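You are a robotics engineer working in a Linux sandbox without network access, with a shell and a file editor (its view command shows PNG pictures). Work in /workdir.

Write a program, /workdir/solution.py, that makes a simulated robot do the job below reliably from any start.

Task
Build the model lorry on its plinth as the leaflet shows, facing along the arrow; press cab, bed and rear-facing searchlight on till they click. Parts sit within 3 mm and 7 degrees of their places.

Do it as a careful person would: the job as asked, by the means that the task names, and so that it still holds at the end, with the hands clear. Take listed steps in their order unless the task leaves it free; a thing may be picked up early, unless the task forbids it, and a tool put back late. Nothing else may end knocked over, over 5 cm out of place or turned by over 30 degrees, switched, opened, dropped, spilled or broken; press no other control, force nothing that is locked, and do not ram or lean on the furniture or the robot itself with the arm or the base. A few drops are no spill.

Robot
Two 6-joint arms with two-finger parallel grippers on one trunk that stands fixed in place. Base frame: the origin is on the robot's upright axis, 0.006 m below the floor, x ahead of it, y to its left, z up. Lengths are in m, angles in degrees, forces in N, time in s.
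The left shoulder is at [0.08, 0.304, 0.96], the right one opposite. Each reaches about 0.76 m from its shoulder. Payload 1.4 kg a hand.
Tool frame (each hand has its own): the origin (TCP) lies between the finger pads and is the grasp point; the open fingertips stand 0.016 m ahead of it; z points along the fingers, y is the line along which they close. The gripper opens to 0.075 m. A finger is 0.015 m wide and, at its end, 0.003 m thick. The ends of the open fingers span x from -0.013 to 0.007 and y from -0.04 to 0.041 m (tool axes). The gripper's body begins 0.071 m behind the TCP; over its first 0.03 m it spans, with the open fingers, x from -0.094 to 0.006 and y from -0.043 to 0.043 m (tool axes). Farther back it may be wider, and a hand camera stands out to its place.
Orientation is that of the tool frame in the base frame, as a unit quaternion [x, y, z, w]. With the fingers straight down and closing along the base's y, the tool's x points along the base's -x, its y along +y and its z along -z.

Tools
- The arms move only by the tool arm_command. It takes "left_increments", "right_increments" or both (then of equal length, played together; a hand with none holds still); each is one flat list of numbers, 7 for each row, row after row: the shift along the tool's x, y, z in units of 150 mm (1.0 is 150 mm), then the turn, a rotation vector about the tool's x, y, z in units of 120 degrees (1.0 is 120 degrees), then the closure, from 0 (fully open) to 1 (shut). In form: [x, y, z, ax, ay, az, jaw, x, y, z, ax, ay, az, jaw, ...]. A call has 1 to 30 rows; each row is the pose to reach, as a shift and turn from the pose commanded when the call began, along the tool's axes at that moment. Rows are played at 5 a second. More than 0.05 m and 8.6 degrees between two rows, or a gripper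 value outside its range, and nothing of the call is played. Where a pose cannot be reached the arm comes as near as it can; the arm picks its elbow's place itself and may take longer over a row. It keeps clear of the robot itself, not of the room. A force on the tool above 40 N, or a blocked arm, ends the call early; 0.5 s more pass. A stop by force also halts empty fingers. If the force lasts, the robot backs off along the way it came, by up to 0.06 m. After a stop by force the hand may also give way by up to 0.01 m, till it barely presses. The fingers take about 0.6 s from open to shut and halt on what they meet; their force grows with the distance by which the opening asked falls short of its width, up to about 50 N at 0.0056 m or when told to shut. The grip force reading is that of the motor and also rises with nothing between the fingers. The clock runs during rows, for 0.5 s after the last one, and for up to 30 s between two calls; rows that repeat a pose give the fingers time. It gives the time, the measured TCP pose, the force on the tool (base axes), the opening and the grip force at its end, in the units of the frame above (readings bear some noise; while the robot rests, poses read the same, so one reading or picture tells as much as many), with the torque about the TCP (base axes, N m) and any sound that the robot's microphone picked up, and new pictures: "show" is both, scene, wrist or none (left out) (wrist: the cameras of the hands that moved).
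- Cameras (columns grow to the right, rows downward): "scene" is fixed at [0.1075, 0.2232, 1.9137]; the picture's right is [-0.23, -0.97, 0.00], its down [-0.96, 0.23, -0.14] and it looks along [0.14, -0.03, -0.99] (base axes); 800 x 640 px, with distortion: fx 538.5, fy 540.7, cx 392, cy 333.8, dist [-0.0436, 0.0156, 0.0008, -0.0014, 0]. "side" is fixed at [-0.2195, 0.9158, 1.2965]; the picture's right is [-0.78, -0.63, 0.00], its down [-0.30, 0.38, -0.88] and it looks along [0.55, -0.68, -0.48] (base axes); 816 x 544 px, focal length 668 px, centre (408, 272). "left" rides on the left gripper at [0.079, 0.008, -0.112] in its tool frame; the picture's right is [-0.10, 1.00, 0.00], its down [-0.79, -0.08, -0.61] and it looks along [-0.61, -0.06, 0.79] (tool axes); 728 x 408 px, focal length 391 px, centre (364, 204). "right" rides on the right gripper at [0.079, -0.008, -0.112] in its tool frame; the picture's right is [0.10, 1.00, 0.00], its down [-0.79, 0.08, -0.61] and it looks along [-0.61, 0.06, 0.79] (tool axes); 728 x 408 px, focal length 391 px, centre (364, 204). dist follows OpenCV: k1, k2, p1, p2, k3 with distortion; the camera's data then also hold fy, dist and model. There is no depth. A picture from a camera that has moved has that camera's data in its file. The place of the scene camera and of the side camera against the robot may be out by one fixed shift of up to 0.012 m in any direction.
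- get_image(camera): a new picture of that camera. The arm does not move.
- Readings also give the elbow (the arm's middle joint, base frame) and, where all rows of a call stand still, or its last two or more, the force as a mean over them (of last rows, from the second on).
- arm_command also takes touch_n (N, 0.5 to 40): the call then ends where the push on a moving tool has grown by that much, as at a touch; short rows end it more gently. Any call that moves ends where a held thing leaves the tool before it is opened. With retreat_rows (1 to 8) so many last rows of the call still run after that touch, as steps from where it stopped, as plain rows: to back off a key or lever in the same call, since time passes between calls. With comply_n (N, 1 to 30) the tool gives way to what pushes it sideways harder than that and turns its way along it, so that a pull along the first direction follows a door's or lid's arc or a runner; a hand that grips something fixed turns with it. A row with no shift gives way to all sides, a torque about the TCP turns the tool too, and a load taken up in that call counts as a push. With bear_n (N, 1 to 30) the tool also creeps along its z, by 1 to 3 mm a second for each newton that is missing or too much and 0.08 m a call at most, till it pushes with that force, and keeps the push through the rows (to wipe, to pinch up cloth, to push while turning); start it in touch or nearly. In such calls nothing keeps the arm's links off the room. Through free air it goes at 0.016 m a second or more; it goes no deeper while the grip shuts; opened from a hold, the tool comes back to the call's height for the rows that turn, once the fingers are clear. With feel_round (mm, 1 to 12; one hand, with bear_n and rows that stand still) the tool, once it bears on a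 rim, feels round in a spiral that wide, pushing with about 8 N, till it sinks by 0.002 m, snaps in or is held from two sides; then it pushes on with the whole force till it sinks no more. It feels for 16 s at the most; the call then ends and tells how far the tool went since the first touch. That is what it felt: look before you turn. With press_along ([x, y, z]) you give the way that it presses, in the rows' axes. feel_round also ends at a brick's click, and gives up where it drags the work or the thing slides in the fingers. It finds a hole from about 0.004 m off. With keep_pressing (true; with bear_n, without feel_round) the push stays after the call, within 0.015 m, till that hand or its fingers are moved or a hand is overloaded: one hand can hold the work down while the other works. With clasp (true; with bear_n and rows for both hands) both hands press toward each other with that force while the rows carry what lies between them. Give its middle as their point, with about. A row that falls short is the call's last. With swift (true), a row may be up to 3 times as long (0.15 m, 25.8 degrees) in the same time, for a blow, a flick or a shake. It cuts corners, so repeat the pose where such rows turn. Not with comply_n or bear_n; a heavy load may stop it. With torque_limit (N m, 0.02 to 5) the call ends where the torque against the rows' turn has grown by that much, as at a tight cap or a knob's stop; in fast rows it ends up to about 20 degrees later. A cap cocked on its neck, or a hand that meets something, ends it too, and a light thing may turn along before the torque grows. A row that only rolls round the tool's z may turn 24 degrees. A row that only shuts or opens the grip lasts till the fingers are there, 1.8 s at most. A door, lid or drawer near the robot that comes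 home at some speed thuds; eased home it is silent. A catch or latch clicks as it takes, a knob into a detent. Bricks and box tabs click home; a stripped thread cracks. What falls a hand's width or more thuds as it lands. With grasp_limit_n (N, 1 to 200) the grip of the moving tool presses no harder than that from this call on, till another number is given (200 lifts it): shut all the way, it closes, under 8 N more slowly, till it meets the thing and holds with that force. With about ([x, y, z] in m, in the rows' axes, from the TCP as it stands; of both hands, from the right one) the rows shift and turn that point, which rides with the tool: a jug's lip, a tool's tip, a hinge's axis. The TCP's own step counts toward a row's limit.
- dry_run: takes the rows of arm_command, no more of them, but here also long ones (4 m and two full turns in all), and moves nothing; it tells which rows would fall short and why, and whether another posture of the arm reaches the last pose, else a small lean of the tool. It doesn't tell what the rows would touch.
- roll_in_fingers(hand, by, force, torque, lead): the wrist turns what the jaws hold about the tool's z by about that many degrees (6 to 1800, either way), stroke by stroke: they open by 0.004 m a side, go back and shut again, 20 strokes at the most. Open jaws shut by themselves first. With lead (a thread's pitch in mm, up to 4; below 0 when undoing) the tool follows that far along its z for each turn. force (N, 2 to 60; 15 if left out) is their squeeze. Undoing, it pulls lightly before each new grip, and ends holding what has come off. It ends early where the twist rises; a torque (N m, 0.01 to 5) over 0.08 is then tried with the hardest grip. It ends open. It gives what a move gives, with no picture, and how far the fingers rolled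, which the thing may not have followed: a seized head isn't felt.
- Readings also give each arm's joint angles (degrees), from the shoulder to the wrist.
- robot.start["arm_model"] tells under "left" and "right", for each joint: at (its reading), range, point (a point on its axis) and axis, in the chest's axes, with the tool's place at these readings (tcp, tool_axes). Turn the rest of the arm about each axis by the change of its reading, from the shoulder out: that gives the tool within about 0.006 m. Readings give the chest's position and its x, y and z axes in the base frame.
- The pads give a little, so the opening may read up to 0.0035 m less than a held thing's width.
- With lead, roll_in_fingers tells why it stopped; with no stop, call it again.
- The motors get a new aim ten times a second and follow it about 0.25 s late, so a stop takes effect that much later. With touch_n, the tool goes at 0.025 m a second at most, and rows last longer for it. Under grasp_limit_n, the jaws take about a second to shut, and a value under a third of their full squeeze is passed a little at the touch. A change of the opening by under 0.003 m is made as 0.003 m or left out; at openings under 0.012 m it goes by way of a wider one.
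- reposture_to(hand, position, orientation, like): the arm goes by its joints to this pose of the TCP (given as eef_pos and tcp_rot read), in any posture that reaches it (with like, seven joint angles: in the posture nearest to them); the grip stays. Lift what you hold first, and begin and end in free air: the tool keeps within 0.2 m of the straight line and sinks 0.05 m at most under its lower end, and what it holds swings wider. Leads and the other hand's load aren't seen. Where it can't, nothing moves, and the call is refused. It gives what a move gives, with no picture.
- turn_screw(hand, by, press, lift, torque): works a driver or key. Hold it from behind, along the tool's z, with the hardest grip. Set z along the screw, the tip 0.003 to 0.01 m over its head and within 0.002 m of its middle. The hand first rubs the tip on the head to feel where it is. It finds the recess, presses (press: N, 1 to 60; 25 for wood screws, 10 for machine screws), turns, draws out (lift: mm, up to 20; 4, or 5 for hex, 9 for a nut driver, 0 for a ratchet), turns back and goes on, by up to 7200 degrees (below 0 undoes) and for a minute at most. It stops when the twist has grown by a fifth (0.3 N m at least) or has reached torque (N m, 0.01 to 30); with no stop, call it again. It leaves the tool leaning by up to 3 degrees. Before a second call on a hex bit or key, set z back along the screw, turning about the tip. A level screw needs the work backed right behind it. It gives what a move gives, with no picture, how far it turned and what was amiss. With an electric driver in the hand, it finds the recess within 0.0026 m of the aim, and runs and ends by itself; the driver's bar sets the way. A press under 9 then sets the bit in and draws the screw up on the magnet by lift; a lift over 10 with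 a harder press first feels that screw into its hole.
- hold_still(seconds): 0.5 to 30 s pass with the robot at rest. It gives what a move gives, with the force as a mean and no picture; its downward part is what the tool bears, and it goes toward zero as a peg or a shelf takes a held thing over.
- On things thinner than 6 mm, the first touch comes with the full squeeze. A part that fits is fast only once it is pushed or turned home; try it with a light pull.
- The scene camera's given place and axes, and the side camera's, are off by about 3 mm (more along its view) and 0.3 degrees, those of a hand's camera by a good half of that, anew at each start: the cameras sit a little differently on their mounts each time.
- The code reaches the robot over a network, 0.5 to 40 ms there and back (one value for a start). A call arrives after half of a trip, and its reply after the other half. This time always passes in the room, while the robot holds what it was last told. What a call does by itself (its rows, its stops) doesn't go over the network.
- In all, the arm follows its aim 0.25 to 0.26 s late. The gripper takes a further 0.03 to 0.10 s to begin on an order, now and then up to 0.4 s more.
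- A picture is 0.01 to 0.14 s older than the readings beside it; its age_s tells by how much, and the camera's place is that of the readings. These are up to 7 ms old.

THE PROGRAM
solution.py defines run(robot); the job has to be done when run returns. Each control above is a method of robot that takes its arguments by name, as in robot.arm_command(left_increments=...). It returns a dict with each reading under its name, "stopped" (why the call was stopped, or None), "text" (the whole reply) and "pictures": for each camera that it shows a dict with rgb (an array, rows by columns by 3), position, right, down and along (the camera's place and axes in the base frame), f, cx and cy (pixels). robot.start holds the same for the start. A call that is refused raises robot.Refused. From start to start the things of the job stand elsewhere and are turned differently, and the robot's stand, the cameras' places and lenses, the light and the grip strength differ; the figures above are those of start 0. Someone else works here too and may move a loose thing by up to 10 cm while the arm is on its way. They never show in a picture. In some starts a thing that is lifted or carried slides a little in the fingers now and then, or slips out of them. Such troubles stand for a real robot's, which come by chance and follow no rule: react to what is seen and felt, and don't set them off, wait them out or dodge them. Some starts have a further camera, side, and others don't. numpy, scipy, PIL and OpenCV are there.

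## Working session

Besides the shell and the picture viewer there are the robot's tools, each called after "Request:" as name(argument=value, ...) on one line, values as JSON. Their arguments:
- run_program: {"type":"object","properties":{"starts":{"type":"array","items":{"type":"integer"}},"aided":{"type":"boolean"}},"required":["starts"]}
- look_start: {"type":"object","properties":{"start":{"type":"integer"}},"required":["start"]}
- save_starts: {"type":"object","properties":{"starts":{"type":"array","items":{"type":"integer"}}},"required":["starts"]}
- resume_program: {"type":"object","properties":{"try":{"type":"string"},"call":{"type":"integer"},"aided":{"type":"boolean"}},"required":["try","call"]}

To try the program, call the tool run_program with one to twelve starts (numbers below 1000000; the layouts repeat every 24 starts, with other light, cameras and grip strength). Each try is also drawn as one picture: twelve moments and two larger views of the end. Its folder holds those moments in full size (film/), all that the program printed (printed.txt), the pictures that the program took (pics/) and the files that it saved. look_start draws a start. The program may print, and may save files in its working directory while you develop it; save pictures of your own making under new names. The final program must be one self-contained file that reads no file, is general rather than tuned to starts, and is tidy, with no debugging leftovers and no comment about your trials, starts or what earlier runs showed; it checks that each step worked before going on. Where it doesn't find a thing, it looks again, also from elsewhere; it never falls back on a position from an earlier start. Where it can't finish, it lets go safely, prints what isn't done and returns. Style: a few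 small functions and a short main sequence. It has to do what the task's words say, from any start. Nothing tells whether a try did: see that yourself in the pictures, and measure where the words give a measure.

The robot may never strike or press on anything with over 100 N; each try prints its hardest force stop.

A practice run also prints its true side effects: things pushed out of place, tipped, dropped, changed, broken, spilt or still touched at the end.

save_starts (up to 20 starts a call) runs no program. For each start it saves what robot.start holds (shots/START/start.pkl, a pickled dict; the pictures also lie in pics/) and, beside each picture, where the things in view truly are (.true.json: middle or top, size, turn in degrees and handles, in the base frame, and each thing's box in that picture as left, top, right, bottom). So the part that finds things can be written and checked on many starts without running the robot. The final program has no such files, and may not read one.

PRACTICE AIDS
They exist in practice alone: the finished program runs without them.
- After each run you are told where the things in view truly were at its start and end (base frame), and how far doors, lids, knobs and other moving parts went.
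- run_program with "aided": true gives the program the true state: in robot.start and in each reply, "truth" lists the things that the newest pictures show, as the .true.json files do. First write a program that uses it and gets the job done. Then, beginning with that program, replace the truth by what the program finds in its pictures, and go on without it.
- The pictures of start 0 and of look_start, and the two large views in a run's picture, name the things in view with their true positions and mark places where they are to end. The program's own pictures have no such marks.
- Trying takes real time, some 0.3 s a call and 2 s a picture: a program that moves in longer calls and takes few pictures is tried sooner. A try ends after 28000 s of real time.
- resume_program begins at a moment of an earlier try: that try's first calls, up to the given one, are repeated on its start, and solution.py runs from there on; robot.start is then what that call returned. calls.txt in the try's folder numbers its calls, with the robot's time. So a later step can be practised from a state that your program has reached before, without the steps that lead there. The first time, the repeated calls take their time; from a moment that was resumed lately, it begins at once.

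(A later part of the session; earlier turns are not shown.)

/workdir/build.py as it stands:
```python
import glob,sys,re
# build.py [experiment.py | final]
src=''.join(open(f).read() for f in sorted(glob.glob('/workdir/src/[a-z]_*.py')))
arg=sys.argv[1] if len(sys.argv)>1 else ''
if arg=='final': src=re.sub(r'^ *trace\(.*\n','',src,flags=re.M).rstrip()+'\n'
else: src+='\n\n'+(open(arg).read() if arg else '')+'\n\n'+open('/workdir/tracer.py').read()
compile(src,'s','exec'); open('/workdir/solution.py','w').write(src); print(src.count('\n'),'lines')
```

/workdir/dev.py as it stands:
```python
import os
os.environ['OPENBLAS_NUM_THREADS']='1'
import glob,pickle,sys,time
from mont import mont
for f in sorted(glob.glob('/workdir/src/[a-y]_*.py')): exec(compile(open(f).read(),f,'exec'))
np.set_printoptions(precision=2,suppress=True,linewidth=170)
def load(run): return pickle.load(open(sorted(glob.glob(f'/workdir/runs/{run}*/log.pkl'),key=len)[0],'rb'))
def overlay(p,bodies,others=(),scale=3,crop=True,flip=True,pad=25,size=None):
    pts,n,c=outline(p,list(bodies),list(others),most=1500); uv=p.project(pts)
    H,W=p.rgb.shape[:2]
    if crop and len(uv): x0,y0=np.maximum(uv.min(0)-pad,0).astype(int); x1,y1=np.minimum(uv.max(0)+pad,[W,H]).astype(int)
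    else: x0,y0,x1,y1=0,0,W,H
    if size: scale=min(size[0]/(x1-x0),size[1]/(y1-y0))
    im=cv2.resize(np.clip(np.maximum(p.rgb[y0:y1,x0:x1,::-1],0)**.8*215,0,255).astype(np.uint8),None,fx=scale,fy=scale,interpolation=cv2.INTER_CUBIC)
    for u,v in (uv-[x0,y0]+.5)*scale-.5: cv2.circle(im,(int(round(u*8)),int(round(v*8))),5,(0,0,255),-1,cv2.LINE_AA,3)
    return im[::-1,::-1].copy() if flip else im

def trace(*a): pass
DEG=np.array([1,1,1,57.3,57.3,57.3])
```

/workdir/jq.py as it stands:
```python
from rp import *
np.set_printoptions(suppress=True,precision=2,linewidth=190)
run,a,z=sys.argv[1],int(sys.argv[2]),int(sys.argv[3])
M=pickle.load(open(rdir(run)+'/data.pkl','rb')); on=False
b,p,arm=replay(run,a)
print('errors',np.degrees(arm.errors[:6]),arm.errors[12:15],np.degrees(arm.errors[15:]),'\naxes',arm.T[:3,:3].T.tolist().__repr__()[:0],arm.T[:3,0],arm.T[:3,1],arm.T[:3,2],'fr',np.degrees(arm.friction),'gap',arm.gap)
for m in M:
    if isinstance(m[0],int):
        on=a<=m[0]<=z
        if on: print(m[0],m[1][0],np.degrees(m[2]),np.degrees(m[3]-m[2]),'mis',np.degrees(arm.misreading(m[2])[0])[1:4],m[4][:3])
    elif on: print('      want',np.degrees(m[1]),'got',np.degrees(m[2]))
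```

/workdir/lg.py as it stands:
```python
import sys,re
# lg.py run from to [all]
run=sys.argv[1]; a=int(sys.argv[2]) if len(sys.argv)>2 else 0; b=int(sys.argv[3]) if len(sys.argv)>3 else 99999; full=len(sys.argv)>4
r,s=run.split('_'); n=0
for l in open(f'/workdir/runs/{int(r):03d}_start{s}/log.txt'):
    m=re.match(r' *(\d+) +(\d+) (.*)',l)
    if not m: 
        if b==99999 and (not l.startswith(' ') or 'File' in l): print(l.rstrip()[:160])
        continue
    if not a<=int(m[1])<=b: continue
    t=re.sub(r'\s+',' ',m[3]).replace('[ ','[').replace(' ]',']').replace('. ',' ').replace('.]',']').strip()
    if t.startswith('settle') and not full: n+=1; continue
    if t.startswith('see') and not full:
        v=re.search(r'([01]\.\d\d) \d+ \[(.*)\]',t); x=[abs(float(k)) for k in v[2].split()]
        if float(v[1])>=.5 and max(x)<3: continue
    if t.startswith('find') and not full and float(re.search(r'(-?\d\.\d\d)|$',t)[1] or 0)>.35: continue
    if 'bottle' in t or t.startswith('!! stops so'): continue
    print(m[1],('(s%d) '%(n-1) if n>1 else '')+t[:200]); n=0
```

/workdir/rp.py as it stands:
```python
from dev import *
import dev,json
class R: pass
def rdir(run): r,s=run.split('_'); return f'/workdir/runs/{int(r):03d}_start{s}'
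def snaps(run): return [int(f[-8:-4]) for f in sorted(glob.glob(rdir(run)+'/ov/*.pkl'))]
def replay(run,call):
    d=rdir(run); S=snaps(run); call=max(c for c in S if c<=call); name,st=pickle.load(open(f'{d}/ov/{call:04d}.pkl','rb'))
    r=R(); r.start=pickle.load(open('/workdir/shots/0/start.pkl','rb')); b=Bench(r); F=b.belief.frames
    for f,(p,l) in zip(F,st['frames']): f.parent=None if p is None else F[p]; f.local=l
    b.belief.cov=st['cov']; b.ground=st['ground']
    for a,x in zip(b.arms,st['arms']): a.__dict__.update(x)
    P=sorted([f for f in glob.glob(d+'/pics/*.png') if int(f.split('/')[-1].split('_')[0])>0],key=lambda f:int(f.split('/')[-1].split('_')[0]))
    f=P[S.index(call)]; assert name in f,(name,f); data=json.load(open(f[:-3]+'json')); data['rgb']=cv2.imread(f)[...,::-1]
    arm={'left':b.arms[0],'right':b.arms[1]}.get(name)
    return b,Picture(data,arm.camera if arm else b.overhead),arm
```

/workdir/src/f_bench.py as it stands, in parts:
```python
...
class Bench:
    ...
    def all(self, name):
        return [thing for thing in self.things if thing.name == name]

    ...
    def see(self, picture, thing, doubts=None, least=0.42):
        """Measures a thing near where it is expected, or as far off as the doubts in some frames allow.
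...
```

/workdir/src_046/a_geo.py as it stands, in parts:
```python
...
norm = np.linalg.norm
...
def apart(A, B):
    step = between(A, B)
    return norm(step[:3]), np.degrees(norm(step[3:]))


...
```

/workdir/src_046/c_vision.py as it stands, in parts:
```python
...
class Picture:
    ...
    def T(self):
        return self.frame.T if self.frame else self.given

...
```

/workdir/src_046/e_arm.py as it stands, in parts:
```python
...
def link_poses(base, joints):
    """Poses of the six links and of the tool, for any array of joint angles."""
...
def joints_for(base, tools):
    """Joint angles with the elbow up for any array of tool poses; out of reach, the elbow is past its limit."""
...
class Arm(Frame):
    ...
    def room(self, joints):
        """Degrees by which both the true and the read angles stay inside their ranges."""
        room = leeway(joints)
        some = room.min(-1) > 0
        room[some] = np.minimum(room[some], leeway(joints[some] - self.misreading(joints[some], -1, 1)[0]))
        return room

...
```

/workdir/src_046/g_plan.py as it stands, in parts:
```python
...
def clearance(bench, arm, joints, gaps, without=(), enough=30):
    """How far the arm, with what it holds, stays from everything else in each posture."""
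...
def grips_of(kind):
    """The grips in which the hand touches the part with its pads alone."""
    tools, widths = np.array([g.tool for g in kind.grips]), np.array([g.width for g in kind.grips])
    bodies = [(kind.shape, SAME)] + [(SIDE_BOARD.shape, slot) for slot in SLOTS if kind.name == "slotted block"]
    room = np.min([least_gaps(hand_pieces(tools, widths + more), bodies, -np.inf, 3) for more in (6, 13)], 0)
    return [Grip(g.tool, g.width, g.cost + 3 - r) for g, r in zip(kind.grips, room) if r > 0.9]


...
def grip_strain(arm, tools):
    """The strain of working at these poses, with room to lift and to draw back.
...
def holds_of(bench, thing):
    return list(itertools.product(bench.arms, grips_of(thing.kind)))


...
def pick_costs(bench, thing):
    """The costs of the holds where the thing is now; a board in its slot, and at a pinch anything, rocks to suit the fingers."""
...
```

```bash
cd /workdir && cat > /tmp/x.py <<'EOF'
from rp import *
b,p,arm=replay('47_4004',226)
t=max(b.all('axle'),key=lambda t:t.T[0,3]); b.see(p,t)
print(t.T[:3,3],t.T[:3,1])
for c in (1,.6,.2):
    for a in b.arms: a.caution=c; a.mishaps=[]
    f,st=pick_costs(b,t); H=holds_of(b,t)
    print(c,[(h[1].width,round(x,1)) for h,x in zip(H,f) if np.isfinite(x)])
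arm=b.arms[0]
for g in grips_of(t.kind):
    tools=t.T@t.kind.twins@g.tool
    J=joints_for(arm.base,tools); room=arm.room(J); k=room.min(1).argmax()
    lean=np.degrees(np.arccos(-tools[k,2,2]))
    print(g.width,np.degrees(J[k]).round(),room[k].round(),'lean',round(lean),grip_strain(arm,tools).min().round(1), clearance(b,arm,J[k:k+1],g.opening,[t,*b.arms],15))
import json
D=[]
for f in sorted(glob.glob('/workdir/shots/*/pics/*scene.true.json')):
    d=json.load(open(f)); D.append((max(min(norm(1000*np.array(t['centre'])-(80,y,960)) for y in (300,-300)) for t in d['things'] if 'axle' in t['name']),f.split('/')[3]))
D.sort(reverse=True); print([(round(a),s) for a,s in D[:40]],len(D))
EOF
python3 - < /tmp/x.py | sed 's/np.float64//g' | cut -c1-700
```

```text
[811.8  225.83 762.21] [-0.52 -0.86 -0.  ]
1 []
0.6 [(12, (26.2))]
0.2 [(12, (23.7))]
12 [-13.  89.  14.  57. -47. -63.] [135.  29.  -0.  31.  41.  55.] lean 50 inf [-6.23]
12 [ -6.  97.  28. -19. -16. -81.] [142.  21.  14.  68.  72.  34.] lean 75 20.8 [-10.]
12 [ -3.  99.  22. -14.  -4. -81.] [145.  19.   8.  72.  84.  35.] lean 73 21.4 [-7.23]
12 [ -7.  86.  14.  72. -18. -65.] [141.  32.  -0.  16.  70.  53.] lean 20 inf [-7.49]
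12 [ -5.  86.  14.  76.  -9. -63.] [143.  32.  -0.  12.  79.  55.] lean 10 inf [-8.23]
12 [ -3.  86.  14.  80.  -0. -62.] [145.  32.  -0.   8.  88.  56.] lean 0 inf [-6.81]
12 [ -6.  97.  27. -13.  14.  99.] [142.  21.  13.  73.  72.  19.] lean 70 20.2 [-8.56]
12 [ -6.  92.  38. -24. -17. -81.] [142.  26.  24.  63.  71.  34.] lean 75 17.5 [-8.02]
12 [ -7.  85.  14.  73. -18. -65.] [141.  33.  -0.  15.  70.  53.] lean 20 inf [-2.42]
12 [ -2.  94.  31. -12.  27. 101.] [146.  24.  17.  75.  59.  17.] lean 70 19.7 [-3.57]
42 [-16.  97.  32. -24. -46. -83.] [132.  21.  18.  62.  42.  33.] lean 80 19.2 [-17.93]
42 [-12.  87.  49. -31. -27. -83.] [136.  31.  35.  56.  61.  33.] lean 76 14.4 [-12.62]
42 [ -7.  85.  51. -29.  -7. -82.] [141.  33.  37.  58.  81.  34.] lean 73 14.5 [-10.62]
42 [ -6.  86.  14.  81.  -0. -65.] [142.  32.  -0.   7.  88.  53.] lean 0 inf [-0.53]
42 [  1.  90.  14.  86.  30. -53.] [147.  28.  -0.   2.  58.  65.] lean 31 inf [6.43]
13.8 [-1. 85. 14. 55. 14. 27.] [147.  33.  -0.  33.  74.  91.] lean 30 inf [-6.5]
13.8 [ -2.  87.  48. -33.  29.   6.] [146.  31.  34.  54.  57. 112.] lean 80 6.7 [-64.82]
13.8 [-4. 85. 14. 82. -0. 27.] [144.  33.  -0.   6.  88.  91.] lean 0 inf [7.75]
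13.8 [ -2.  85.  49. -33.  29.   6.] [146.  33.  35.  54.  57. 112.] lean 80 6.7 [-56.82]
13.8 [  6. 116.  14. -64.  34. -14.] [142.   2.  -0.  24.  54. 104.] lean 110 inf [-107.84]
13.8 [ -2.  85.  48. -31.  29.   6.] [146.  33.  34.  56.  57. 112.] lean 80 6.8 [-49.56]
[(913, '54'), (913, '174'), (763, '4004'), (762, '92'), (708, '1013'), (708, '77'), (708, '1085'), (705, '1012'), (705, '1036'), (704, '1060'), (704, '124'), (704, '148'), (703, '4'), (703, '196'), (703, '76'), (701, '172'), (701, '1084'), (701, '100'), (679, '3015'), (678, '173'), (678, '159'), (673, '5'), (672, '125'), (672, '197'), (671, '101'), (670, '149'), (669, '1037'), (669, '1061'), (662, '190'), (661, '142'), (661, '118'), (659, '187'), (658, '1051'), (658, '67'), (658, '115'), (658, '1075'), (658, '1027'), (657, '139'), (657, '4003'), (657, '1003')] 284
```

```bash
cd /workdir && cat > /tmp/x.py <<'EOF'
import glob,re,numpy as np
np.set_printoptions(suppress=True,precision=1)
rows=[]
for f in sorted(glob.glob('/workdir/runs/04[567]*/log.txt')):
    L=open(f).read().split('\n'); state=None
    for l in L:
        w=l.split()
        if len(w)<3: continue
        tag=[x for x in w[:4] if x.isalpha()][:1]
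        tag=tag[0] if tag else ''
        if tag=='PLAN': state=0; name=l[:90]
        elif state is None: continue
        elif tag=='settle' and state==0: state=1
        elif tag=='see' and state==1: state=2
        elif tag=='settle' and state==2:
            v=np.array(re.findall(r'-?[\d.]+(?:e-?\d+)?',l.split('settle')[1]),float)[:6]*(2,1.5,2,2,2.5,2); rows.append((v,f.split('/')[3],name)); state=None
V=np.array([r[0] for r in rows]); print(len(V),np.percentile(np.abs(V),[50,90,99,100],axis=0))
for r in sorted(rows,key=lambda r:-np.linalg.norm(r[0][:3]))[:10]: print(*r)
EOF
python3 - < /tmp/x.py | cut -c1-200
```

```text
511 [[ 1.   1.2  2.4  0.2  0.2  0.2]
 [ 2.8  2.7  4.   0.4  0.5  0.4]
 [ 7.6  4.3  5.7  0.6  1.   0.6]
 [12.8  9.8  9.2  1.2  1.2  0.6]]
[12.8  0.6  4.8  0.   1.2  0. ] 045_start3004  209  381 PLAN axle 16.9 [('l', 13.8, 50)]
[ 9.6  2.2  6.4 -0.6  1.   0.2] 045_start3010  666 1185 PLAN side board 6.8 [('l', 5, 20)]
[ 8.2  0.9  5.8 -0.4  1.  -0.2] 045_start3010  753 1284 PLAN side board 10.8 [('l', 5, 20)]
[ 9.2  2.5  3.  -0.2  1.  -0. ] 047_start4004  121  336 PLAN axle 23.3 [('l', 13.8, 0), ('r', 12, 20)]
[-0.8 -3.8  9.2  1.2 -0.   0.2] 046_start3100  695 1186 PLAN tail board 9.8 [('r', 5, 10)]
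[ 7.6  2.   6.  -0.2  0.8 -0.6] 047_start4010   52  210 PLAN axle 13.5 [('l', 12, 30)]
[-0.   9.8  1.  -1.2 -0.   0.2] 047_start4004  226  458 PLAN axle 55.4 [('l', 12, 41)]
[ 7.6 -4.1  4.4  0.4  1.   0.2] 045_start3015   96  236 PLAN axle 13.6 [('r', 13.8, 10)]
[ 3.4 -2.5  8.   0.4  0.5  0.2] 045_start3010  386  638 PLAN cab 17.1 [('r', 59, 3), ('r', 59, 26)]
[ 5.8  3.9  4.4 -0.6  0.2  0.6] 045_start2419   55  186 PLAN axle 13.0 [('r', 13.8, 10)]
```

```bash
cd /workdir && grep -n "data" tracer.py | cut -c1-260; cat > /tmp/x.py <<'EOF'
from rp import *
rows=[]
for f in sorted(glob.glob('/workdir/runs/04[567]*/data.pkl')):
    M=pickle.load(open(f,'rb')); last={}
    for i,m in enumerate(M):
        if not isinstance(m[0],int): continue
        if m[1] in last and (i+1==len(M) or isinstance(M[i+1][0],int)):
            d=m[2]-last[m[1]][2]; base=np.array([60,300 if m[1]=='left' else -300,960.])
            mm,deg=apart(*link_poses(base,np.array([m[2],last[m[1]][2]]))[-1])
            if 12<mm<90 and deg<3 and abs(m[3]-m[2]-m[5]).max()<0.03:
                rows.append((np.degrees(d[2])/(mm/6),np.degrees(m[2][2]),*np.degrees(m[3]-m[2]-m[5])[1:4]))
        last[m[1]]=m
A=np.array(rows)
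for lo,hi in itertools.pairwise([-9,-3,-2.2,-1.6,-1.1,-.6,-.2,.2,.6,1.1,1.6,2.2,3,9]):
    s=(A[:,0]>=lo)&(A[:,0]<hi)
    if s.any(): print(lo,hi,s.sum(),A[s,1].mean().round(),A[s,2:].mean(0),A[s,2:].std(0))
EOF
python3 - < /tmp/x.py | cut -c1-200
```

```text
27:    elif k=='data': _D.moves.append(a)
49:    _w('END cpu',round(time.process_time())); pickle.dump(_D.moves,open('data.pkl','wb'))
-9 -3 5 41.0 [0.43 0.   0.52] [0.23 0.48 0.18]
-3 -2.2 20 48.0 [ 0.37 -0.18  0.34] [0.23 0.36 0.24]
-2.2 -1.6 22 49.0 [0.16 0.01 0.1 ] [0.37 0.52 0.4 ]
-1.6 -1.1 537 105.0 [ 0.01 -0.06  0.15] [0.2  0.29 0.22]
-1.1 -0.6 187 69.0 [0.04 0.1  0.09] [0.31 0.4  0.29]
-0.6 -0.2 637 85.0 [-0.05  0.01  0.11] [0.28 0.38 0.28]
-0.2 0.2 317 87.0 [0.03 0.02 0.  ] [0.36 0.37 0.4 ]
0.2 0.6 421 92.0 [ 0.01 -0.03 -0.09] [0.22 0.33 0.35]
0.6 1.1 347 78.0 [ 0.02 -0.03 -0.06] [0.26 0.39 0.31]
1.1 1.6 644 103.0 [-0.02 -0.06 -0.19] [0.24 0.35 0.26]
1.6 2.2 49 53.0 [ 0.06 -0.11  0.03] [0.37 0.7  0.52]
2.2 3 13 53.0 [0.11 0.21 0.19] [0.43 0.8  0.48]
3 9 3 52.0 [0.01 0.41 0.23] [0.35 0.65 0.02]
```

```bash
cd /workdir && python3 build.py
```

```text
2354 lines
```

Request:
run_program(starts=[4008,188,168,4012,4013,4014,4015,4016])

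```text
start 4008: the program ran to its end; ended at 2214 s after 2030 calls; force stops 0; side effects: none; picture: runs/049_start4008/film.png
truly, at the start (base frame, m): wheel axle middle [0.264, 0.182, 0.766], turned 6.0 degrees; wheel axle middle [0.452, 0.456, 0.766], turned 127.0 degrees; wheel axle middle [0.452, 0.626, 0.766], turned 0.0 degrees; lorry chassis middle [0.252, 0.461, 0.763], turned -75.0 degrees; model radiator middle [0.577, 0.029, 0.765], turned 88.0 degrees; lorry bonnet middle [0.455, -0.31, 0.763], turned 100.0 degrees; spare wheel middle [0.113, 0.498, 0.752], turned -135.0 degrees; side board middle [0.532, -0.09, 0.767], turned -100.0 degrees; side board middle [0.568, -0.097, 0.767], turned -100.0 degrees; tail board middle [0.603, -0.103, 0.767], turned -100.0 degrees; lorry cab middle [0.363, -0.183, 0.769], turned 162.0 degrees; lorry bed middle [0.358, 0.019, 0.771], turned 142.0 degrees; searchlight middle [0.545, -0.25, 0.763], turned -56.0 degrees; slotted block middle [0.568, -0.097, 0.754], turned -100.0 degrees; leaflet middle [0.689, 0.324, 0.878], turned -75.0 degrees
truly, at the end (base frame, m): wheel axle middle [0.396, 0.277, 0.78], turned 104.0 degrees; wheel axle middle [0.437, 0.118, 0.78], turned 105.0 degrees; wheel axle middle [0.425, 0.165, 0.78], turned -75.0 degrees; lorry chassis middle [0.414, 0.207, 0.792], turned -75.0 degrees; model radiator middle [0.388, 0.306, 0.82], turned -75.0 degrees; lorry bonnet middle [0.396, 0.274, 0.818], turned -76.0 degrees; spare wheel middle [0.435, 0.126, 0.823], turned 1.0 degrees; side board middle [0.469, 0.157, 0.83], turned -75.0 degrees; side board middle [0.392, 0.136, 0.83], turned -75.0 degrees; tail board middle [0.445, 0.092, 0.83], turned -165.0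 degrees; lorry cab middle [0.408, 0.23, 0.833], turned -75.0 degrees; lorry bed middle [0.431, 0.144, 0.825], turned -75.0 degrees; searchlight middle [0.426, 0.165, 0.863], turned -75.0 degrees
Setback: the right arm was stopped: stopped in row 8 (right hand): the held thing left the tool; the commanded pose is now the measured one
Setback: the bed does not go in
Setback: the searchlight is not where it was
Setback: the searchlight is not where it was
Setback: the searchlight is not where it was
The lorry is built.

start 188: the program ran to its end; ended at 2038 s after 1653 calls; force stops 0; side effects: none; picture: runs/049_start188/film.png
truly, at the start (base frame, m): wheel axle middle [0.372, 0.442, 0.754], turned 38.0 degrees; wheel axle middle [0.29, 0.292, 0.754], turned 18.0 degrees; wheel axle middle [0.354, 0.564, 0.754], turned -166.0 degrees; lorry chassis middle [0.15, 0.564, 0.75], turned -49.0 degrees; model radiator middle [0.44, -0.271, 0.753], turned 102.0 degrees; lorry bonnet middle [0.303, -0.224, 0.751], turned 164.0 degrees; spare wheel middle [0.373, 0.003, 0.74], turned -3.0 degrees; side board middle [0.467, -0.066, 0.755], turned -106.0 degrees; side board middle [0.502, -0.076, 0.755], turned -106.0 degrees; tail board middle [0.536, -0.086, 0.755], turned -106.0 degrees; lorry cab middle [0.304, 0.109, 0.757], turned 21.0 degrees; lorry bed middle [0.36, -0.101, 0.758], turned 9.0 degrees; searchlight middle [0.476, 0.036, 0.751], turned -83.0 degrees; slotted block middle [0.502, -0.076, 0.741], turned -106.0 degrees; leaflet middle [0.673, 0.193, 0.866], turned -79.0 degrees
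truly, at the end (base frame, m): wheel axle middle [0.423, 0.127, 0.768], turned 103.0 degrees; wheel axle middle [0.385, 0.286, 0.768], turned 103.0 degrees; wheel axle middle [0.412, 0.173, 0.768], turned 103.0 degrees; lorry chassis middle [0.401, 0.217, 0.779], turned -77.0 degrees; model radiator middle [0.378, 0.316, 0.808], turned -77.0 degrees; lorry bonnet middle [0.385, 0.284, 0.806], turned -77.0 degrees; spare wheel middle [0.42, 0.134, 0.811], turned -99.0 degrees; side board middle [0.454, 0.164, 0.818], turned 103.0 degrees; side board middle [0.376, 0.146, 0.818], turned -77.0 degrees; tail board middle [0.428, 0.1, 0.818], turned -167.0 degrees; lorry cab middle [0.396, 0.24, 0.821], turned -76.0 degrees; lorry bed middle [0.416, 0.153, 0.813], turned -77.0 degrees; searchlight middle [0.411, 0.174, 0.85], turned -76.0 degrees
Setback: the fingers do not get round the side board
The lorry is built.

start 168: the program ran to its end; ended at 1640 s after 1423 calls; force stops 0; side effects: none; picture: runs/049_start168/film.png
truly, at the start (base frame, m): wheel axle middle [0.264, 0.182, 0.755], turned 6.0 degrees; wheel axle middle [0.452, 0.456, 0.755], turned 127.0 degrees; wheel axle middle [0.452, 0.626, 0.755], turned 0.0 degrees; lorry chassis middle [0.252, 0.461, 0.752], turned -75.0 degrees; model radiator middle [0.577, 0.029, 0.754], turned 88.0 degrees; lorry bonnet middle [0.455, -0.31, 0.752], turned 100.0 degrees; spare wheel middle [0.113, 0.498, 0.741], turned -135.0 degrees; side board middle [0.532, -0.09, 0.756], turned -100.0 degrees; side board middle [0.568, -0.097, 0.756], turned -100.0 degrees; tail board middle [0.603, -0.103, 0.756], turned -100.0 degrees; lorry cab middle [0.363, -0.183, 0.758], turned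 162.0 degrees; lorry bed middle [0.358, 0.019, 0.76], turned 142.0 degrees; searchlight middle [0.545, -0.25, 0.752], turned -56.0 degrees; leaflet middle [0.689, 0.324, 0.867], turned -75.0 degrees; slotted block middle [0.568, -0.097, 0.743], turned -100.0 degrees
truly, at the end (base frame, m): wheel axle middle [0.397, 0.278, 0.769], turned 104.0 degrees; wheel axle middle [0.436, 0.119, 0.769], turned 104.0 degrees; wheel axle middle [0.425, 0.165, 0.769], turned -76.0 degrees; lorry chassis middle [0.413, 0.208, 0.781], turned -76.0 degrees; model radiator middle [0.389, 0.308, 0.809], turned -76.0 degrees; lorry bonnet middle [0.397, 0.276, 0.807], turned 103.0 degrees; spare wheel middle [0.433, 0.127, 0.812], turned 80.0 degrees; side board middle [0.467, 0.157, 0.819], turned 104.0 degrees; side board middle [0.39, 0.137, 0.819], turned 104.0 degrees; tail board middle [0.442, 0.093, 0.819], turned -166.0 degrees; lorry cab middle [0.408, 0.231, 0.822], turned -75.0 degrees; lorry bed middle [0.429, 0.145, 0.814], turned -76.0 degrees; searchlight middle [0.424, 0.166, 0.851], turned -76.0 degrees
Setback: the left arm was stopped: stopped in row 7 (left hand): the held thing left the tool; the commanded pose is now the measured one
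Setback: the right arm was stopped: stopped in row 6 (right hand): the held thing left the tool; the commanded pose is now the measured one
The lorry is built.

start 4012: the program ran to its end; ended at 1532 s after 1315 calls; force stops 0; side effects: none; picture: runs/049_start4012/film.png
truly, at the start (base frame, m): wheel axle middle [0.392, -0.114, 0.769], turned -122.0 degrees; wheel axle middle [0.751, 0.241, 0.769], turned 173.0 degrees; wheel axle middle [0.618, 0.121, 0.769], turned 24.0 degrees; lorry chassis middle [0.536, 0.345, 0.766], turned -84.0 degrees; model radiator middle [0.416, -0.482, 0.768], turned 94.0 degrees; lorry bonnet middle [0.637, -0.17, 0.766], turned -136.0 degrees; spare wheel middle [0.485, 0.128, 0.755], turned -151.0 degrees; side board middle [0.505, -0.342, 0.77], turned -90.0 degrees; side board middle [0.541, -0.342, 0.77], turned -90.0 degrees; tail board middle [0.577, -0.343, 0.77], turned -90.0 degrees; lorry cab middle [0.52, -0.471, 0.772], turned 157.0 degrees; lorry bed middle [0.399, -0.26, 0.773], turned -65.0 degrees; searchlight middle [0.295, -0.419, 0.766], turned -113.0 degrees; slotted block middle [0.541, -0.342, 0.757], turned -90.0 degrees
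truly, at the end (base frame, m): wheel axle middle [0.532, -0.165, 0.783], turned -101.0 degrees; wheel axle middle [0.541, -0.118, 0.783], turned 79.0 degrees; wheel axle middle [0.564, -0.004, 0.783], turned 79.0 degrees; lorry chassis middle [0.549, -0.075, 0.795], turned -101.0 degrees; model radiator middle [0.569, 0.026, 0.823], turned -101.0 degrees; lorry bonnet middle [0.562, -0.007, 0.821], turned -101.0 degrees; spare wheel middle [0.533, -0.158, 0.826], turned -170.0 degrees; side board middle [0.498, -0.129, 0.833], turned 78.0 degrees; side board middle [0.576, -0.145, 0.833], turned 78.0 degrees; tail board middle [0.525, -0.192, 0.833], turned -11.0 degrees; lorry cab middle [0.554, -0.052, 0.837], turned -101.0 degrees; lorry bed middle [0.537, -0.139, 0.828], turned -102.0 degrees; searchlight middle [0.541, -0.118, 0.865], turned -102.0 degrees
The lorry is built.

start 4013: the program ran to its end; ended at 1480 s after 1341 calls; force stops 0; side effects: none; picture: runs/049_start4013/film.png
truly, at the start (base frame, m): wheel axle middle [0.719, 0.294, 0.76], turned 92.0 degrees; wheel axle middle [0.504, 0.047, 0.76], turned -106.0 degrees; wheel axle middle [0.618, 0.209, 0.76], turned -118.0 degrees; lorry chassis middle [0.36, 0.235, 0.757], turned -93.0 degrees; model radiator middle [0.358, -0.504, 0.759], turned -179.0 degrees; lorry bonnet middle [0.246, -0.486, 0.757], turned -147.0 degrees; spare wheel middle [0.374, -0.007, 0.746], turned -132.0 degrees; side board middle [0.442, -0.426, 0.761], turned -77.0 degrees; side board middle [0.477, -0.417, 0.761], turned -77.0 degrees; tail board middle [0.512, -0.409, 0.761], turned -77.0 degrees; lorry cab middle [0.36, -0.335, 0.763], turned 134.0 degrees; lorry bed middle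 [0.318, -0.196, 0.764], turned -99.0 degrees; searchlight middle [0.558, -0.266, 0.757], turned 66.0 degrees; slotted block middle [0.477, -0.417, 0.748], turned -77.0 degrees
truly, at the end (base frame, m): wheel axle middle [0.46, -0.161, 0.774], turned 79.0 degrees; wheel axle middle [0.481, -0.047, 0.774], turned -101.0 degrees; wheel axle middle [0.451, -0.209, 0.775], turned -101.0 degrees; lorry chassis middle [0.468, -0.118, 0.786], turned -101.0 degrees; model radiator middle [0.486, -0.017, 0.814], turned -101.0 degrees; lorry bonnet middle [0.48, -0.049, 0.812], turned -100.0 degrees; spare wheel middle [0.452, -0.2, 0.818], turned -162.0 degrees; side board middle [0.417, -0.172, 0.825], turned 80.0 degrees; side board middle [0.495, -0.187, 0.825], turned 80.0 degrees; tail board middle [0.446, -0.235, 0.825], turned -11.0 degrees; lorry cab middle [0.472, -0.094, 0.828], turned -100.0 degrees; lorry bed middle [0.456, -0.182, 0.82], turned -101.0 degrees; searchlight middle [0.46, -0.161, 0.857], turned -101.0 degrees
The lorry is built.

start 4014: the program ran to its end; ended at 2195 s after 974 calls; force stops 0; side effects: none; picture: runs/049_start4014/film.png
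truly, at the start (base frame, m): wheel axle middle [0.737, 0.177, 0.768], turned 148.0 degrees; wheel axle middle [0.838, 0.135, 0.768], turned 137.0 degrees; wheel axle middle [0.973, 0.303, 0.768], turned -20.0 degrees; lorry chassis middle [0.661, 0.336, 0.765], turned -129.0 degrees; model radiator middle [0.288, -0.316, 0.767], turned 5.0 degrees; lorry bonnet middle [0.214, -0.276, 0.765], turned 137.0 degrees; spare wheel middle [0.496, 0.06, 0.754], turned 21.0 degrees; side board middle [0.537, -0.281, 0.769], turned -131.0 degrees; side board middle [0.565, -0.304, 0.769], turned -131.0 degrees; tail board middle [0.592, -0.327, 0.769], turned -131.0 degrees; lorry cab middle [0.351, -0.216, 0.771], turned 54.0 degrees; lorry bed middle [0.253, -0.137, 0.772], turned -14.0 degrees; searchlight middle [0.437, -0.33, 0.765], turned -32.0 degrees; paint bottle middle [0.529, -0.626, 0.818], turned -130.0 degrees; slotted block middle [0.565, -0.304, 0.756], turned -131.0 degrees
truly, at the end (base frame, m): wheel axle middle [0.779, 0.271, 0.769], turned 0.0 degrees; wheel axle middle [0.838, 0.135, 0.768], turned 137.0 degrees; wheel axle middle [0.973, 0.303, 0.768], turned -20.0 degrees; lorry chassis middle [0.661, 0.336, 0.765], turned -129.0 degrees; model radiator middle [0.288, -0.316, 0.767], turned 5.0 degrees; lorry bonnet middle [0.214, -0.276, 0.765], turned 137.0 degrees; spare wheel middle [0.496, 0.06, 0.754], turned 21.0 degrees; side board middle [0.537, -0.281, 0.769], turned -131.0 degrees; side board middle [0.565, -0.304, 0.769], turned -131.0 degrees; tail board middle [0.592, -0.327, 0.769], turned -131.0 degrees; lorry cab middle [0.351, -0.216, 0.771], turned 54.0 degrees; lorry bed middle [0.253, -0.137, 0.772], turned -14.0 degrees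; searchlight middle [0.437, -0.33, 0.765], turned -32.0 degrees
Setback: the axle is not where it was
Setback: the axle is not where it was
Setback: the axle is not to be found
Setback: the axle is not to be found
Setback: the axle is not to be found
Setback: the axle is not to be found
Setback: the axle is not to be found
Setback: the axle is not to be found
Setback: the axle is not to be found
Setback: the axle is not to be found
Not done: axle, axle, axle, chassis, bonnet, radiator, cab, bed, spare wheel, side board, side board, tail board, searchlight

start 4015: the program ran to its end; ended at 1452 s after 1293 calls; force stops 0; side effects: none; picture: runs/049_start4015/film.png
truly, at the start (base frame, m): wheel axle middle [0.314, 0.082, 0.754], turned -143.0 degrees; wheel axle middle [0.51, 0.362, 0.754], turned 126.0 degrees; wheel axle middle [0.489, 0.262, 0.754], turned -74.0 degrees; lorry chassis middle [0.325, 0.309, 0.75], turned -93.0 degrees; model radiator middle [0.471, -0.237, 0.753], turned 166.0 degrees; lorry bonnet middle [0.585, -0.323, 0.751], turned 70.0 degrees; spare wheel middle [0.242, -0.042, 0.74], turned -178.0 degrees; side board middle [0.37, -0.368, 0.755], turned -79.0 degrees; side board middle [0.405, -0.361, 0.755], turned -79.0 degrees; tail board middle [0.441, -0.355, 0.755], turned -79.0 degrees; lorry cab middle [0.306, -0.487, 0.756], turned -174.0 degrees; lorry bed middle [0.202, -0.417, 0.758], turned 94.0 degrees; searchlight middle [0.298, -0.113, 0.75], turned -8.0 degrees; slotted block middle [0.405, -0.361, 0.741], turned -79.0 degrees; leaflet middle [0.715, -0.005, 0.865], turned -105.0 degrees
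truly, at the end (base frame, m): wheel axle middle [0.45, 0.025, 0.768], turned -96.0 degrees; wheel axle middle [0.437, -0.09, 0.768], turned 84.0 degrees; wheel axle middle [0.431, -0.138, 0.768], turned -96.0 degrees; lorry chassis middle [0.441, -0.046, 0.779], turned -96.0 degrees; model radiator middle [0.452, 0.056, 0.808], turned -96.0 degrees; lorry bonnet middle [0.449, 0.023, 0.806], turned 84.0 degrees; spare wheel middle [0.431, -0.129, 0.811], turned 63.0 degrees; side board middle [0.394, -0.104, 0.818], turned 83.0 degrees; side board middle [0.474, -0.113, 0.818], turned 83.0 degrees; tail board middle [0.427, -0.165, 0.818], turned -7.0 degrees; lorry cab middle [0.444, -0.023, 0.821], turned -97.0 degrees; lorry bed middle [0.434, -0.111, 0.813], turned -97.0 degrees; searchlight middle [0.436, -0.09, 0.85], turned -96.0 degrees
The lorry is built.

start 4016: the program ran to its end; ended at 1496 s after 1329 calls; force stops 0; side effects: none; picture: runs/049_start4016/film.png
truly, at the start (base frame, m): wheel axle middle [0.557, 0.187, 0.761], turned -159.0 degrees; wheel axle middle [0.58, 0.316, 0.761], turned -102.0 degrees; wheel axle middle [0.631, 0.379, 0.761], turned 77.0 degrees; lorry chassis middle [0.366, 0.301, 0.758], turned -93.0 degrees; model radiator middle [0.549, -0.097, 0.76], turned 102.0 degrees; lorry bonnet middle [0.274, -0.109, 0.758], turned 35.0 degrees; spare wheel middle [0.311, 0.076, 0.747], turned 2.0 degrees; side board middle [0.428, -0.235, 0.762], turned -82.0 degrees; side board middle [0.464, -0.23, 0.762], turned -82.0 degrees; tail board middle [0.5, -0.225, 0.762], turned -82.0 degrees; lorry cab middle [0.209, -0.427, 0.764], turned 90.0 degrees; lorry bed middle [0.299, -0.276, 0.765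], turned 10.0 degrees; searchlight middle [0.517, -0.373, 0.758], turned -150.0 degrees; slotted block middle [0.464, -0.23, 0.749], turned -82.0 degrees
truly, at the end (base frame, m): wheel axle middle [0.474, 0.076, 0.776], turned -99.0 degrees; wheel axle middle [0.449, -0.086, 0.776], turned -99.0 degrees; wheel axle middle [0.457, -0.038, 0.775], turned 81.0 degrees; lorry chassis middle [0.463, 0.005, 0.787], turned -99.0 degrees; model radiator middle [0.478, 0.106, 0.816], turned -99.0 degrees; lorry bonnet middle [0.473, 0.074, 0.814], turned 81.0 degrees; spare wheel middle [0.449, -0.077, 0.819], turned 146.0 degrees; side board middle [0.414, -0.05, 0.826], turned -99.0 degrees; side board middle [0.492, -0.064, 0.826], turned -99.0 degrees; tail board middle [0.444, -0.113, 0.826], turned 171.0 degrees; lorry cab middle [0.466, 0.028, 0.829], turned -99.0 degrees; lorry bed middle [0.453, -0.06, 0.821], turned -99.0 degrees; searchlight middle [0.456, -0.039, 0.858], turned -99.0 degrees
The lorry is built.
```

```bash
cd /workdir && python3 lg.py 49_4014 0 135 all | grep -v "settle\|plinth" | cut -c1-150 | head -48
```

```text
5 find s leaflet 0.60 0.11 0.10 [783.9 -85.9 740.5] [0.8 0 0.5]
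5 find s leaflet 0.09 0.09 0.09 [144.1 -244 741.5] [0.9 -0 0.5]
5 find s chassis 0.69 0.21 0.11 [669.4 333.4 765.1] [0 -0 1]
5 find s chassis 0.10 0.09 0.08 [301.4 -174.1 765.3] [0 -0 1]
5 find s bed 0.51 0.30 0.18 [260.5 -138.6 739.7] [0 -0 1]
5 find s bed 0.50 0.30 0.19 [260.9 -139.1 739.8] [-0 -0 1]
5 find s slotted block 0.50 0.39 0.15 [574.7 -308.1 740.4] [-0 0 1]
5 find s slotted block 0.04 0.03 0.03 [196.5 -287.7 740.2] [-0 0 1]
5 find s cab 0.56 0.35 0.34 [378.9 -192 763.1] [-1 -0 0.1]
5 find s cab 0.15 0.15 0.15 [250.2 -273.6 762.5] [-1 0 0.1]
5 find s spare wheel 0.63 0.62 0.61 [506 59.1 747.2] [0 -0 1]
5 find s spare wheel 0.13 0.13 0.13 [228.5 -282.4 746.9] [0 0 1]
5 find s axle 0.70 0.68 0.67 [749.9 176.5 761.1] [0 0 1]
5 find s axle 0.12 0.12 0.11 [160.8 288.2 760.9] [-0 0 1]
5 find s axle 0.67 0.66 0.14 [851.1 134.5 761.5] [-0 0 1]
5 find s axle 0.12 0.12 0.11 [160.8 288.2 760.9] [-0 0 1]
5 find s axle 0.14 0.14 0.13 [160.7 248 761] [-0 0 1]
5 find s axle 0.12 0.12 0.11 [160.8 288.2 760.9] [-0 0 1]
5 find s bonnet 0.57 0.57 0.31 [220.5 -279 740] [-0 0 1]
5 find s bonnet 0.56 0.55 0.31 [220.5 -279 739.9] [-0 -0 1]
5 find s radiator 0.50 0.28 0.13 [296.5 -318.9 740.4] [-0 -0 1]
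5 find s radiator 0.49 0.29 0.10 [296.7 -319.3 740.3] [-0 0 1]
5 find s searchlight 0.30 0.16 0.10 [470.7 -349.1 752.5] [-1 -0 0.1]
5 find s searchlight 0.07 0.07 0.07 [172.6 -93.3 752.2] [-1 0 0.1]
17 calibrated left [-0.2 0.6 0 1.1 -1.5 -2.2] [5.4 0.3 -0.1 -0.3 -0.9 -0.2] 749.76 [578.1 -12 762.7]
30 calibrated right [-0.1 0.2 0.3 0.2 -0.8 -1.2] [2 0.3 0.7 -0.3 -0.8 -0.1] 748.48 [577.5 -11.5 761.4]
39 find s axle 0.10 [196.1 27.3 769.3] [0 -0 1]
42 find l spare wheel 0.68 0.68 0.68 [495.4 63.6 755.3] [-0 -0 1]
42 see l spare wheel 1.00 292 [0.2 -0.2 -0.4 -0.2 0.1 0.1]
48 find s axle 0.11 [200.2 30.8 769.7] [-0 -0 1]
51 find l axle 0.68 0.68 [736.2 177.4 768.9] [-0 0 1]
51 see l axle 0.90 308 [0.6 -0.2 -0.9 0.4 -0.1 0.3]
51 PLAN axle 18.0 [('l', 12, 40)]
54 see l axle 0.18 285 [-0 0 0.2 -0 -0 -0]
54 TROUBLE the axle is not where it was
63 find s axle 0.67 0.67 0.11 [778.2 273.3 769.8] [-0 -0 1]
63 gone axle -0.11
63 find s axle 0.11 [199.2 29.5 769.7] [0 -0 1]
67 find l axle [0 0 0] [0 0 1]
67 find l axle 0.04 0.03 0.03 [802.6 102.5 797.6] [0 1 0]
70 find l axle [0 0 0] [0 0 1]
70 find l axle 0.06 0.04 0.02 [812.5 227.2 769.4] [-0 -0 1]
70 TROUBLE the axle is not where it was
76 find s axle 0.14 0.13 0.11 [220.5 10.3 797.9] [-0 1 -0]
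79 find l axle 0.17 0.16 0.16 [764.6 279.7 779.5] [-1 0.2 -0.2]
81 find l axle 0.17 0.16 0.16 [761.8 279.7 781.2] [-0.6 -0.3 0.7]
83 find l axle 0.10 0.09 0.09 [577.9 -77 807.8] [0.5 -0.6 0.6]
85 find l axle 0.09 0.09 0.06 [621.1 403.6 768.6] [-0 -0 1]
```

View /workdir/runs/049_start4014/film.png

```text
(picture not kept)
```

```bash
cd /workdir && python3 lg.py 49_4008 0 2000 | grep -n "bed\|searchlight\|TROUBLE" | grep -v " see " | cut -c1-160 | head -50; python3 lg.py 49_188 0 2000 all | grep -B12 "TROUBLE" | cut -c1-130 | tail -14
```

```text
3:5 find s bed 0.14 0.13 0.13 [342.6 23.4 739.9] [0 0 1]
9:5 find s searchlight 0.30 0.16 0.07 [573.1 -286.1 751.9] [-1 -0 0.1]
10:5 find s searchlight 0.07 0.07 0.06 [258.2 -330.4 751.4] [-1 0 0.1]
86:382 TROUBLE the right arm was stopped: stopped in row 8 (right hand): the held thing left the tool; the commanded pose is now the measured one
109:482 PLAN bed 4.4 [('l', 24, 7)]
121:549 LOWERED bed 0 [-6.8 4 6.8 0.1 0.2 -0.8]
132:582 LOWERED bed 1 [-6.6 5.1 6.9 0.6 0.3 -0.6]
144:615 LOWERED bed 2 [-8.1 6.9 6.6 0.5 0.1 -0.9]
155:652 LOWERED bed 3 [-7.2 4.2 6.7 0.2 0.2 -0.7]
166:684 LOWERED bed 4 [-6.7 4.9 6.8 0.5 0.3 -0.6]
177:716 LOWERED bed 5 [-9 6.5 6.8 0.4 0.5 -0.9]
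188:751 LOWERED bed 6 [-7.5 5.6 7.1 0.5 0.5 -0.7]
189:751 TROUBLE the bed does not go in
192:773 LOWERED bed 0 [-0.5 -2.7 -1.8 -0.3 0.3 0.3]
193:786 PLAN bed 3.0 [('l', 24, 0)]
206:865 LOWERED bed 0 [-1.1 0.9 1 -0.3 0.5 -0.3]
213:876 PLACED bed [[True, True], [True, True]] lorry [-1.6 1.5 0.2] [-0.4 0.4 -0.4 0.2 0.2 -0.1]
281:1111 find r searchlight 0.18 0.11 0.09 [557.6 -279.8 758.2] [-1 0 0.1]
282:1111 find r searchlight 0.22 0.19 0.19 [562.8 -267.5 763.8] [0.7 -0.7 0.1]
284:1114 find r searchlight 0.24 0.22 0.18 [561 -267 764.3] [0.7 -0.7 0.1]
285:1114 find r searchlight 0.23 0.22 0.21 [508.1 -253.1 764.4] [0.7 0.7 0.1]
287:1114 TROUBLE the searchlight is not where it was
289:1124 find s searchlight 0.22 0.20 0.18 [742.1 317.5 1025.3] [0.7 -0.7 0.1]
290:1127 find l searchlight 0.05 0.05 0.04 [757.5 269.3 997.3] [0 -0 1]
291:1127 find l searchlight 0.08 0.07 0.06 [796 289.2 1022.3] [-0.3 0.9 0.4]
292:1130 find l searchlight 0.06 0.04 0.02 [779.1 295.2 1006.9] [0 -0 1]
293:1130 find l searchlight 0.07 0.07 0.06 [779.2 292.3 1007.9] [-0 -0.2 1]
294:1130 TROUBLE the searchlight is not where it was
295:1136 find s searchlight 0.20 0.19 0.18 [861.8 -215 764] [0.7 -0.7 0.1]
296:1139 find r searchlight 0.14 0.14 0.14 [872.6 -174.4 763.9] [0.7 0.7 0.1]
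297:1139 find r searchlight 0.17 0.15 0.15 [873.1 -170 765.3] [-0.6 -0.8 0]
298:1141 find r searchlight 0.13 0.12 0.12 [869.2 -219.9 757.7] [1 -0 0.3]
299:1141 find r searchlight 0.14 0.13 0.13 [840.3 -176.2 782.4] [0 -0.9 -0.4]
300:1141 TROUBLE the searchlight is not where it was
301:1149 find s searchlight 0.31 0.18 0.17 [559 -279.7 757.5] [-1 -0 0.1]
302:1151 find r searchlight 0.15 0.15 0.13 [551.1 -274.9 763.8] [0.8 -0.6 0.1]
303:1151 find r searchlight 0.18 0.17 0.16 [557.4 -269.8 778.6] [0.1 0.9 -0.3]
305:1154 find r searchlight 0.28 0.25 0.23 [561.1 -276.9 757.2] [-1 -0 0.1]
306:1154 PLAN searchlight 10.0 [('r', 42, 52)]
318:1189 LOWERED searchlight 0 [-0.3 -0.8 4 -0.1 -0.1 -0.2]
324:1198 PLACED searchlight [[True, True], [True, True]] lorry [-0.5 0.5 1] [-0.4 -0.1 1.1 -0.3 0 -0.7]
754 doubted
754 see l side board 0.39 279 [-2.1 0.4 0.4 1.5 7.4 0]
754 settle [1 1.8 -2.5 -3.3 -0.1 -0.9]
755 settle [0.8 -2 -2 -2.4 -0.4 0.4]
756 settle [1.9 -4.5 -3.5 -2 -0.3 0.8]
757 settle [3 -5.5 -5.1 -2 -0.2 0.7]
758 settle [3.1 -5.8 -5.2 -2 -0.2 0.7]
759 settle [0.8 -3.6 -0.6 -2.2 -0.3 0.7]
760 settle [0.7 -2.4 -0.3 -2.3 -0.8 0.5]
761 settle [2.4 -4.5 -4.5 -2.1 -0.6 0.8]
762 settle [2.7 -6.1 -5.2 -1.7 -0.5 0.9]
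763 settle [0 -1.7 -0.7 -2.3 -0.7 0.4]
764 TROUBLE the fingers do not get round the side board
```

```bash
cd /workdir && python3 lg.py 49_4008 482 524 all | cut -c1-130 | tail -42; python3 jq.py 49_4008 503 508 | cut -c1-190; python3 vw.py 49_4008 502,503,1111,1114 bed 2>&1 | tail -3; cat vw.py
```

```text
485 settle [2 -0.4 0.5 0.1 0.2 0.2]
486 settle [1.9 -0.1 0.2 0.1 0.2 -0]
487 settle [1.9 1 0.2 -0.2 0.2 0]
488 settle [1.9 0.9 0.2 -0.2 0.2 -0.3]
489 settle [1.9 0.3 0.3 -0.1 0.2 -0.3]
490 see l bed 0.74 663 [-1.3 -1.1 -0.1 -0 -0.1 -0]
491 settle [3.9 0.4 1.6 -0 0.2 -0.1]
492 settle [3.8 0.1 0.4 0.2 0.2 -0.1]
493 settle [3.5 0.5 -0.3 0.2 0.2 -0.2]
494 settle [3.4 0.5 -0.3 0.2 0.2 -0.1]
495 settle [3.4 0.6 -0.3 0.2 0.2 -0.1]
496 see l bed 0.66 702 [-0.4 -0.7 0 0 -0.1 -0.1]
496 settle [3.4 0.8 -0.4 0.2 0.2 -0]
497 settle [3.4 0.8 -0.4 0.2 0.2 -0]
498 settle [3.4 0.7 -0.4 0.2 0.2 -0.1]
499 settle [3.5 0.7 -0.4 0.2 0.2 -0.1]
500 settle [3.3 0.7 -0.4 0.2 0.2 -0.1]
502 gripped 23.1 24 [-0.6 -6 0.1 -0.5 -0.5 -0.1]
504 see l bed 0.65 713 [-0.3 0.2 0.3 0.2 0.2 0.1]
510 see l bed 0.68 664 [0.1 -0 -0.2 -0.1 -0 -0]
510 see l chassis 0.81 272 [0 -0.9 0 0.1 -0.1 0.1]
511 see r chassis 0.71 197 [0.9 0.4 0.5 0.1 -0 -0.1]
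511 see r bed 0.64 802 [0 0.1 0.2 0.1 -0.1 0]
513 see l bed 0.67 680 [0.1 -0 -0.1 -0.1 0 -0]
513 see l chassis 0.66 278 [0.1 -0.2 0.3 0.1 -0.1 0.1]
514 see r chassis 0.31 11 [0.1 -0 0 -0 -0 0]
514 see r bed 0.64 843 [0 0.3 -0.3 0 -0.1 0]
514 settle [6.9 -8.7 -0.6 -0.7 -0.1 0.4]
515 settle [6.4 -4.3 -0.6 -0.2 -0.3 0.2]
516 settle [4.3 -3.2 -0.6 -0.2 -0.2 0.3]
517 settle [4.4 -3 -0.5 -0.2 -0.3 0.3]
518 settle [3.9 -2.7 -0.6 -0.1 -0.3 0.2]
519 settle [3.8 -2.7 -0.6 -0.1 -0.3 0.3]
520 see l bed 0.65 677 [0 -0 -0.1 -0.1 0 -0]
520 see l chassis 0.71 260 [-0.2 -1.2 -0.2 0.1 -0.1 0]
521 see r chassis 0.57 26 [0.1 -0.1 0 -0 -0 0]
521 doubted
521 see r bed 0.64 835 [0.6 2.2 -0.2 0.1 -0.1 0.2]
521 settle [7.3 -2.7 -1.3 -0.1 -0.2 0.4]
522 settle [6 -5.1 -0.5 -0.5 0.1 0.4]
523 settle [7.6 -4.6 -0.6 -0.5 -0.1 -0.4]
524 settle [6.9 -5.2 -0.5 -0.6 0 -0.2]
errors [-1.25  0.1   0.56  2.35 -1.13 -0.14] [11.61 -0.28  0.81] [-0.13 -0.15  0.76] 
axes  [ 0.62  0.78 -0.12] [ 0.79 -0.62  0.  ] [-0.07 -0.09 -0.99] fr [0.5  1.62 0.99 0.59 0.95 0.76] gap 36.6
503 l [-48.87  42.01  85.67  47.25   7.8   79.62] [ 0.76 -0.6   0.67 -0.09 -0.18  0.15] mis [ 1.71 -2.51  4.06] [ 2.4 -1.2 -1.3]
505 l [-27.76  30.48  79.37  61.88   0.31  -1.77] [ 0.85 -1.8  -0.61  0.45 -1.42 -0.96] mis [ 2.55 -3.44  3.98] [-1.   0.  -3.2]
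506 l [-19.94  28.68  86.57  56.18  -2.6  -33.53] [ 0.85 -0.57 -0.33 -0.17 -0.69  0.14] mis [ 2.5  -3.3   3.89] [-1.2  0.  -2.2]
507 r [-107.03  -14.41  114.51   68.43   -0.66   -3.68] [ 0.09  0.21 -0.48  0.12  0.05  0.32] mis [-0.55  0.91  2.77] [ 0.1  1.  -1.3]
508 r [-15.8   23.19  87.11  52.74 -33.11 -47.47] [ 0.24  0.54 -0.38 -1.09 -0.85 -0.89] mis [ 2.53 -3.08  3.55] [-7.1  2.7 -2.1]
from rp import *
# vw.py run call,call,.. name [name..]
o=[]
for c in sys.argv[2].split(','):
    b,p,arm=replay(sys.argv[1],int(c)); B=[(t.shape,t.T) for n in sys.argv[3:] for t in b.all(n)]
    o.append(overlay(p,B+(hand_bodies(arm.T,arm.gap)[:2] if arm else []),crop=False,scale=1))
cv2.imwrite('/tmp/v.png',mont(o,2))
```

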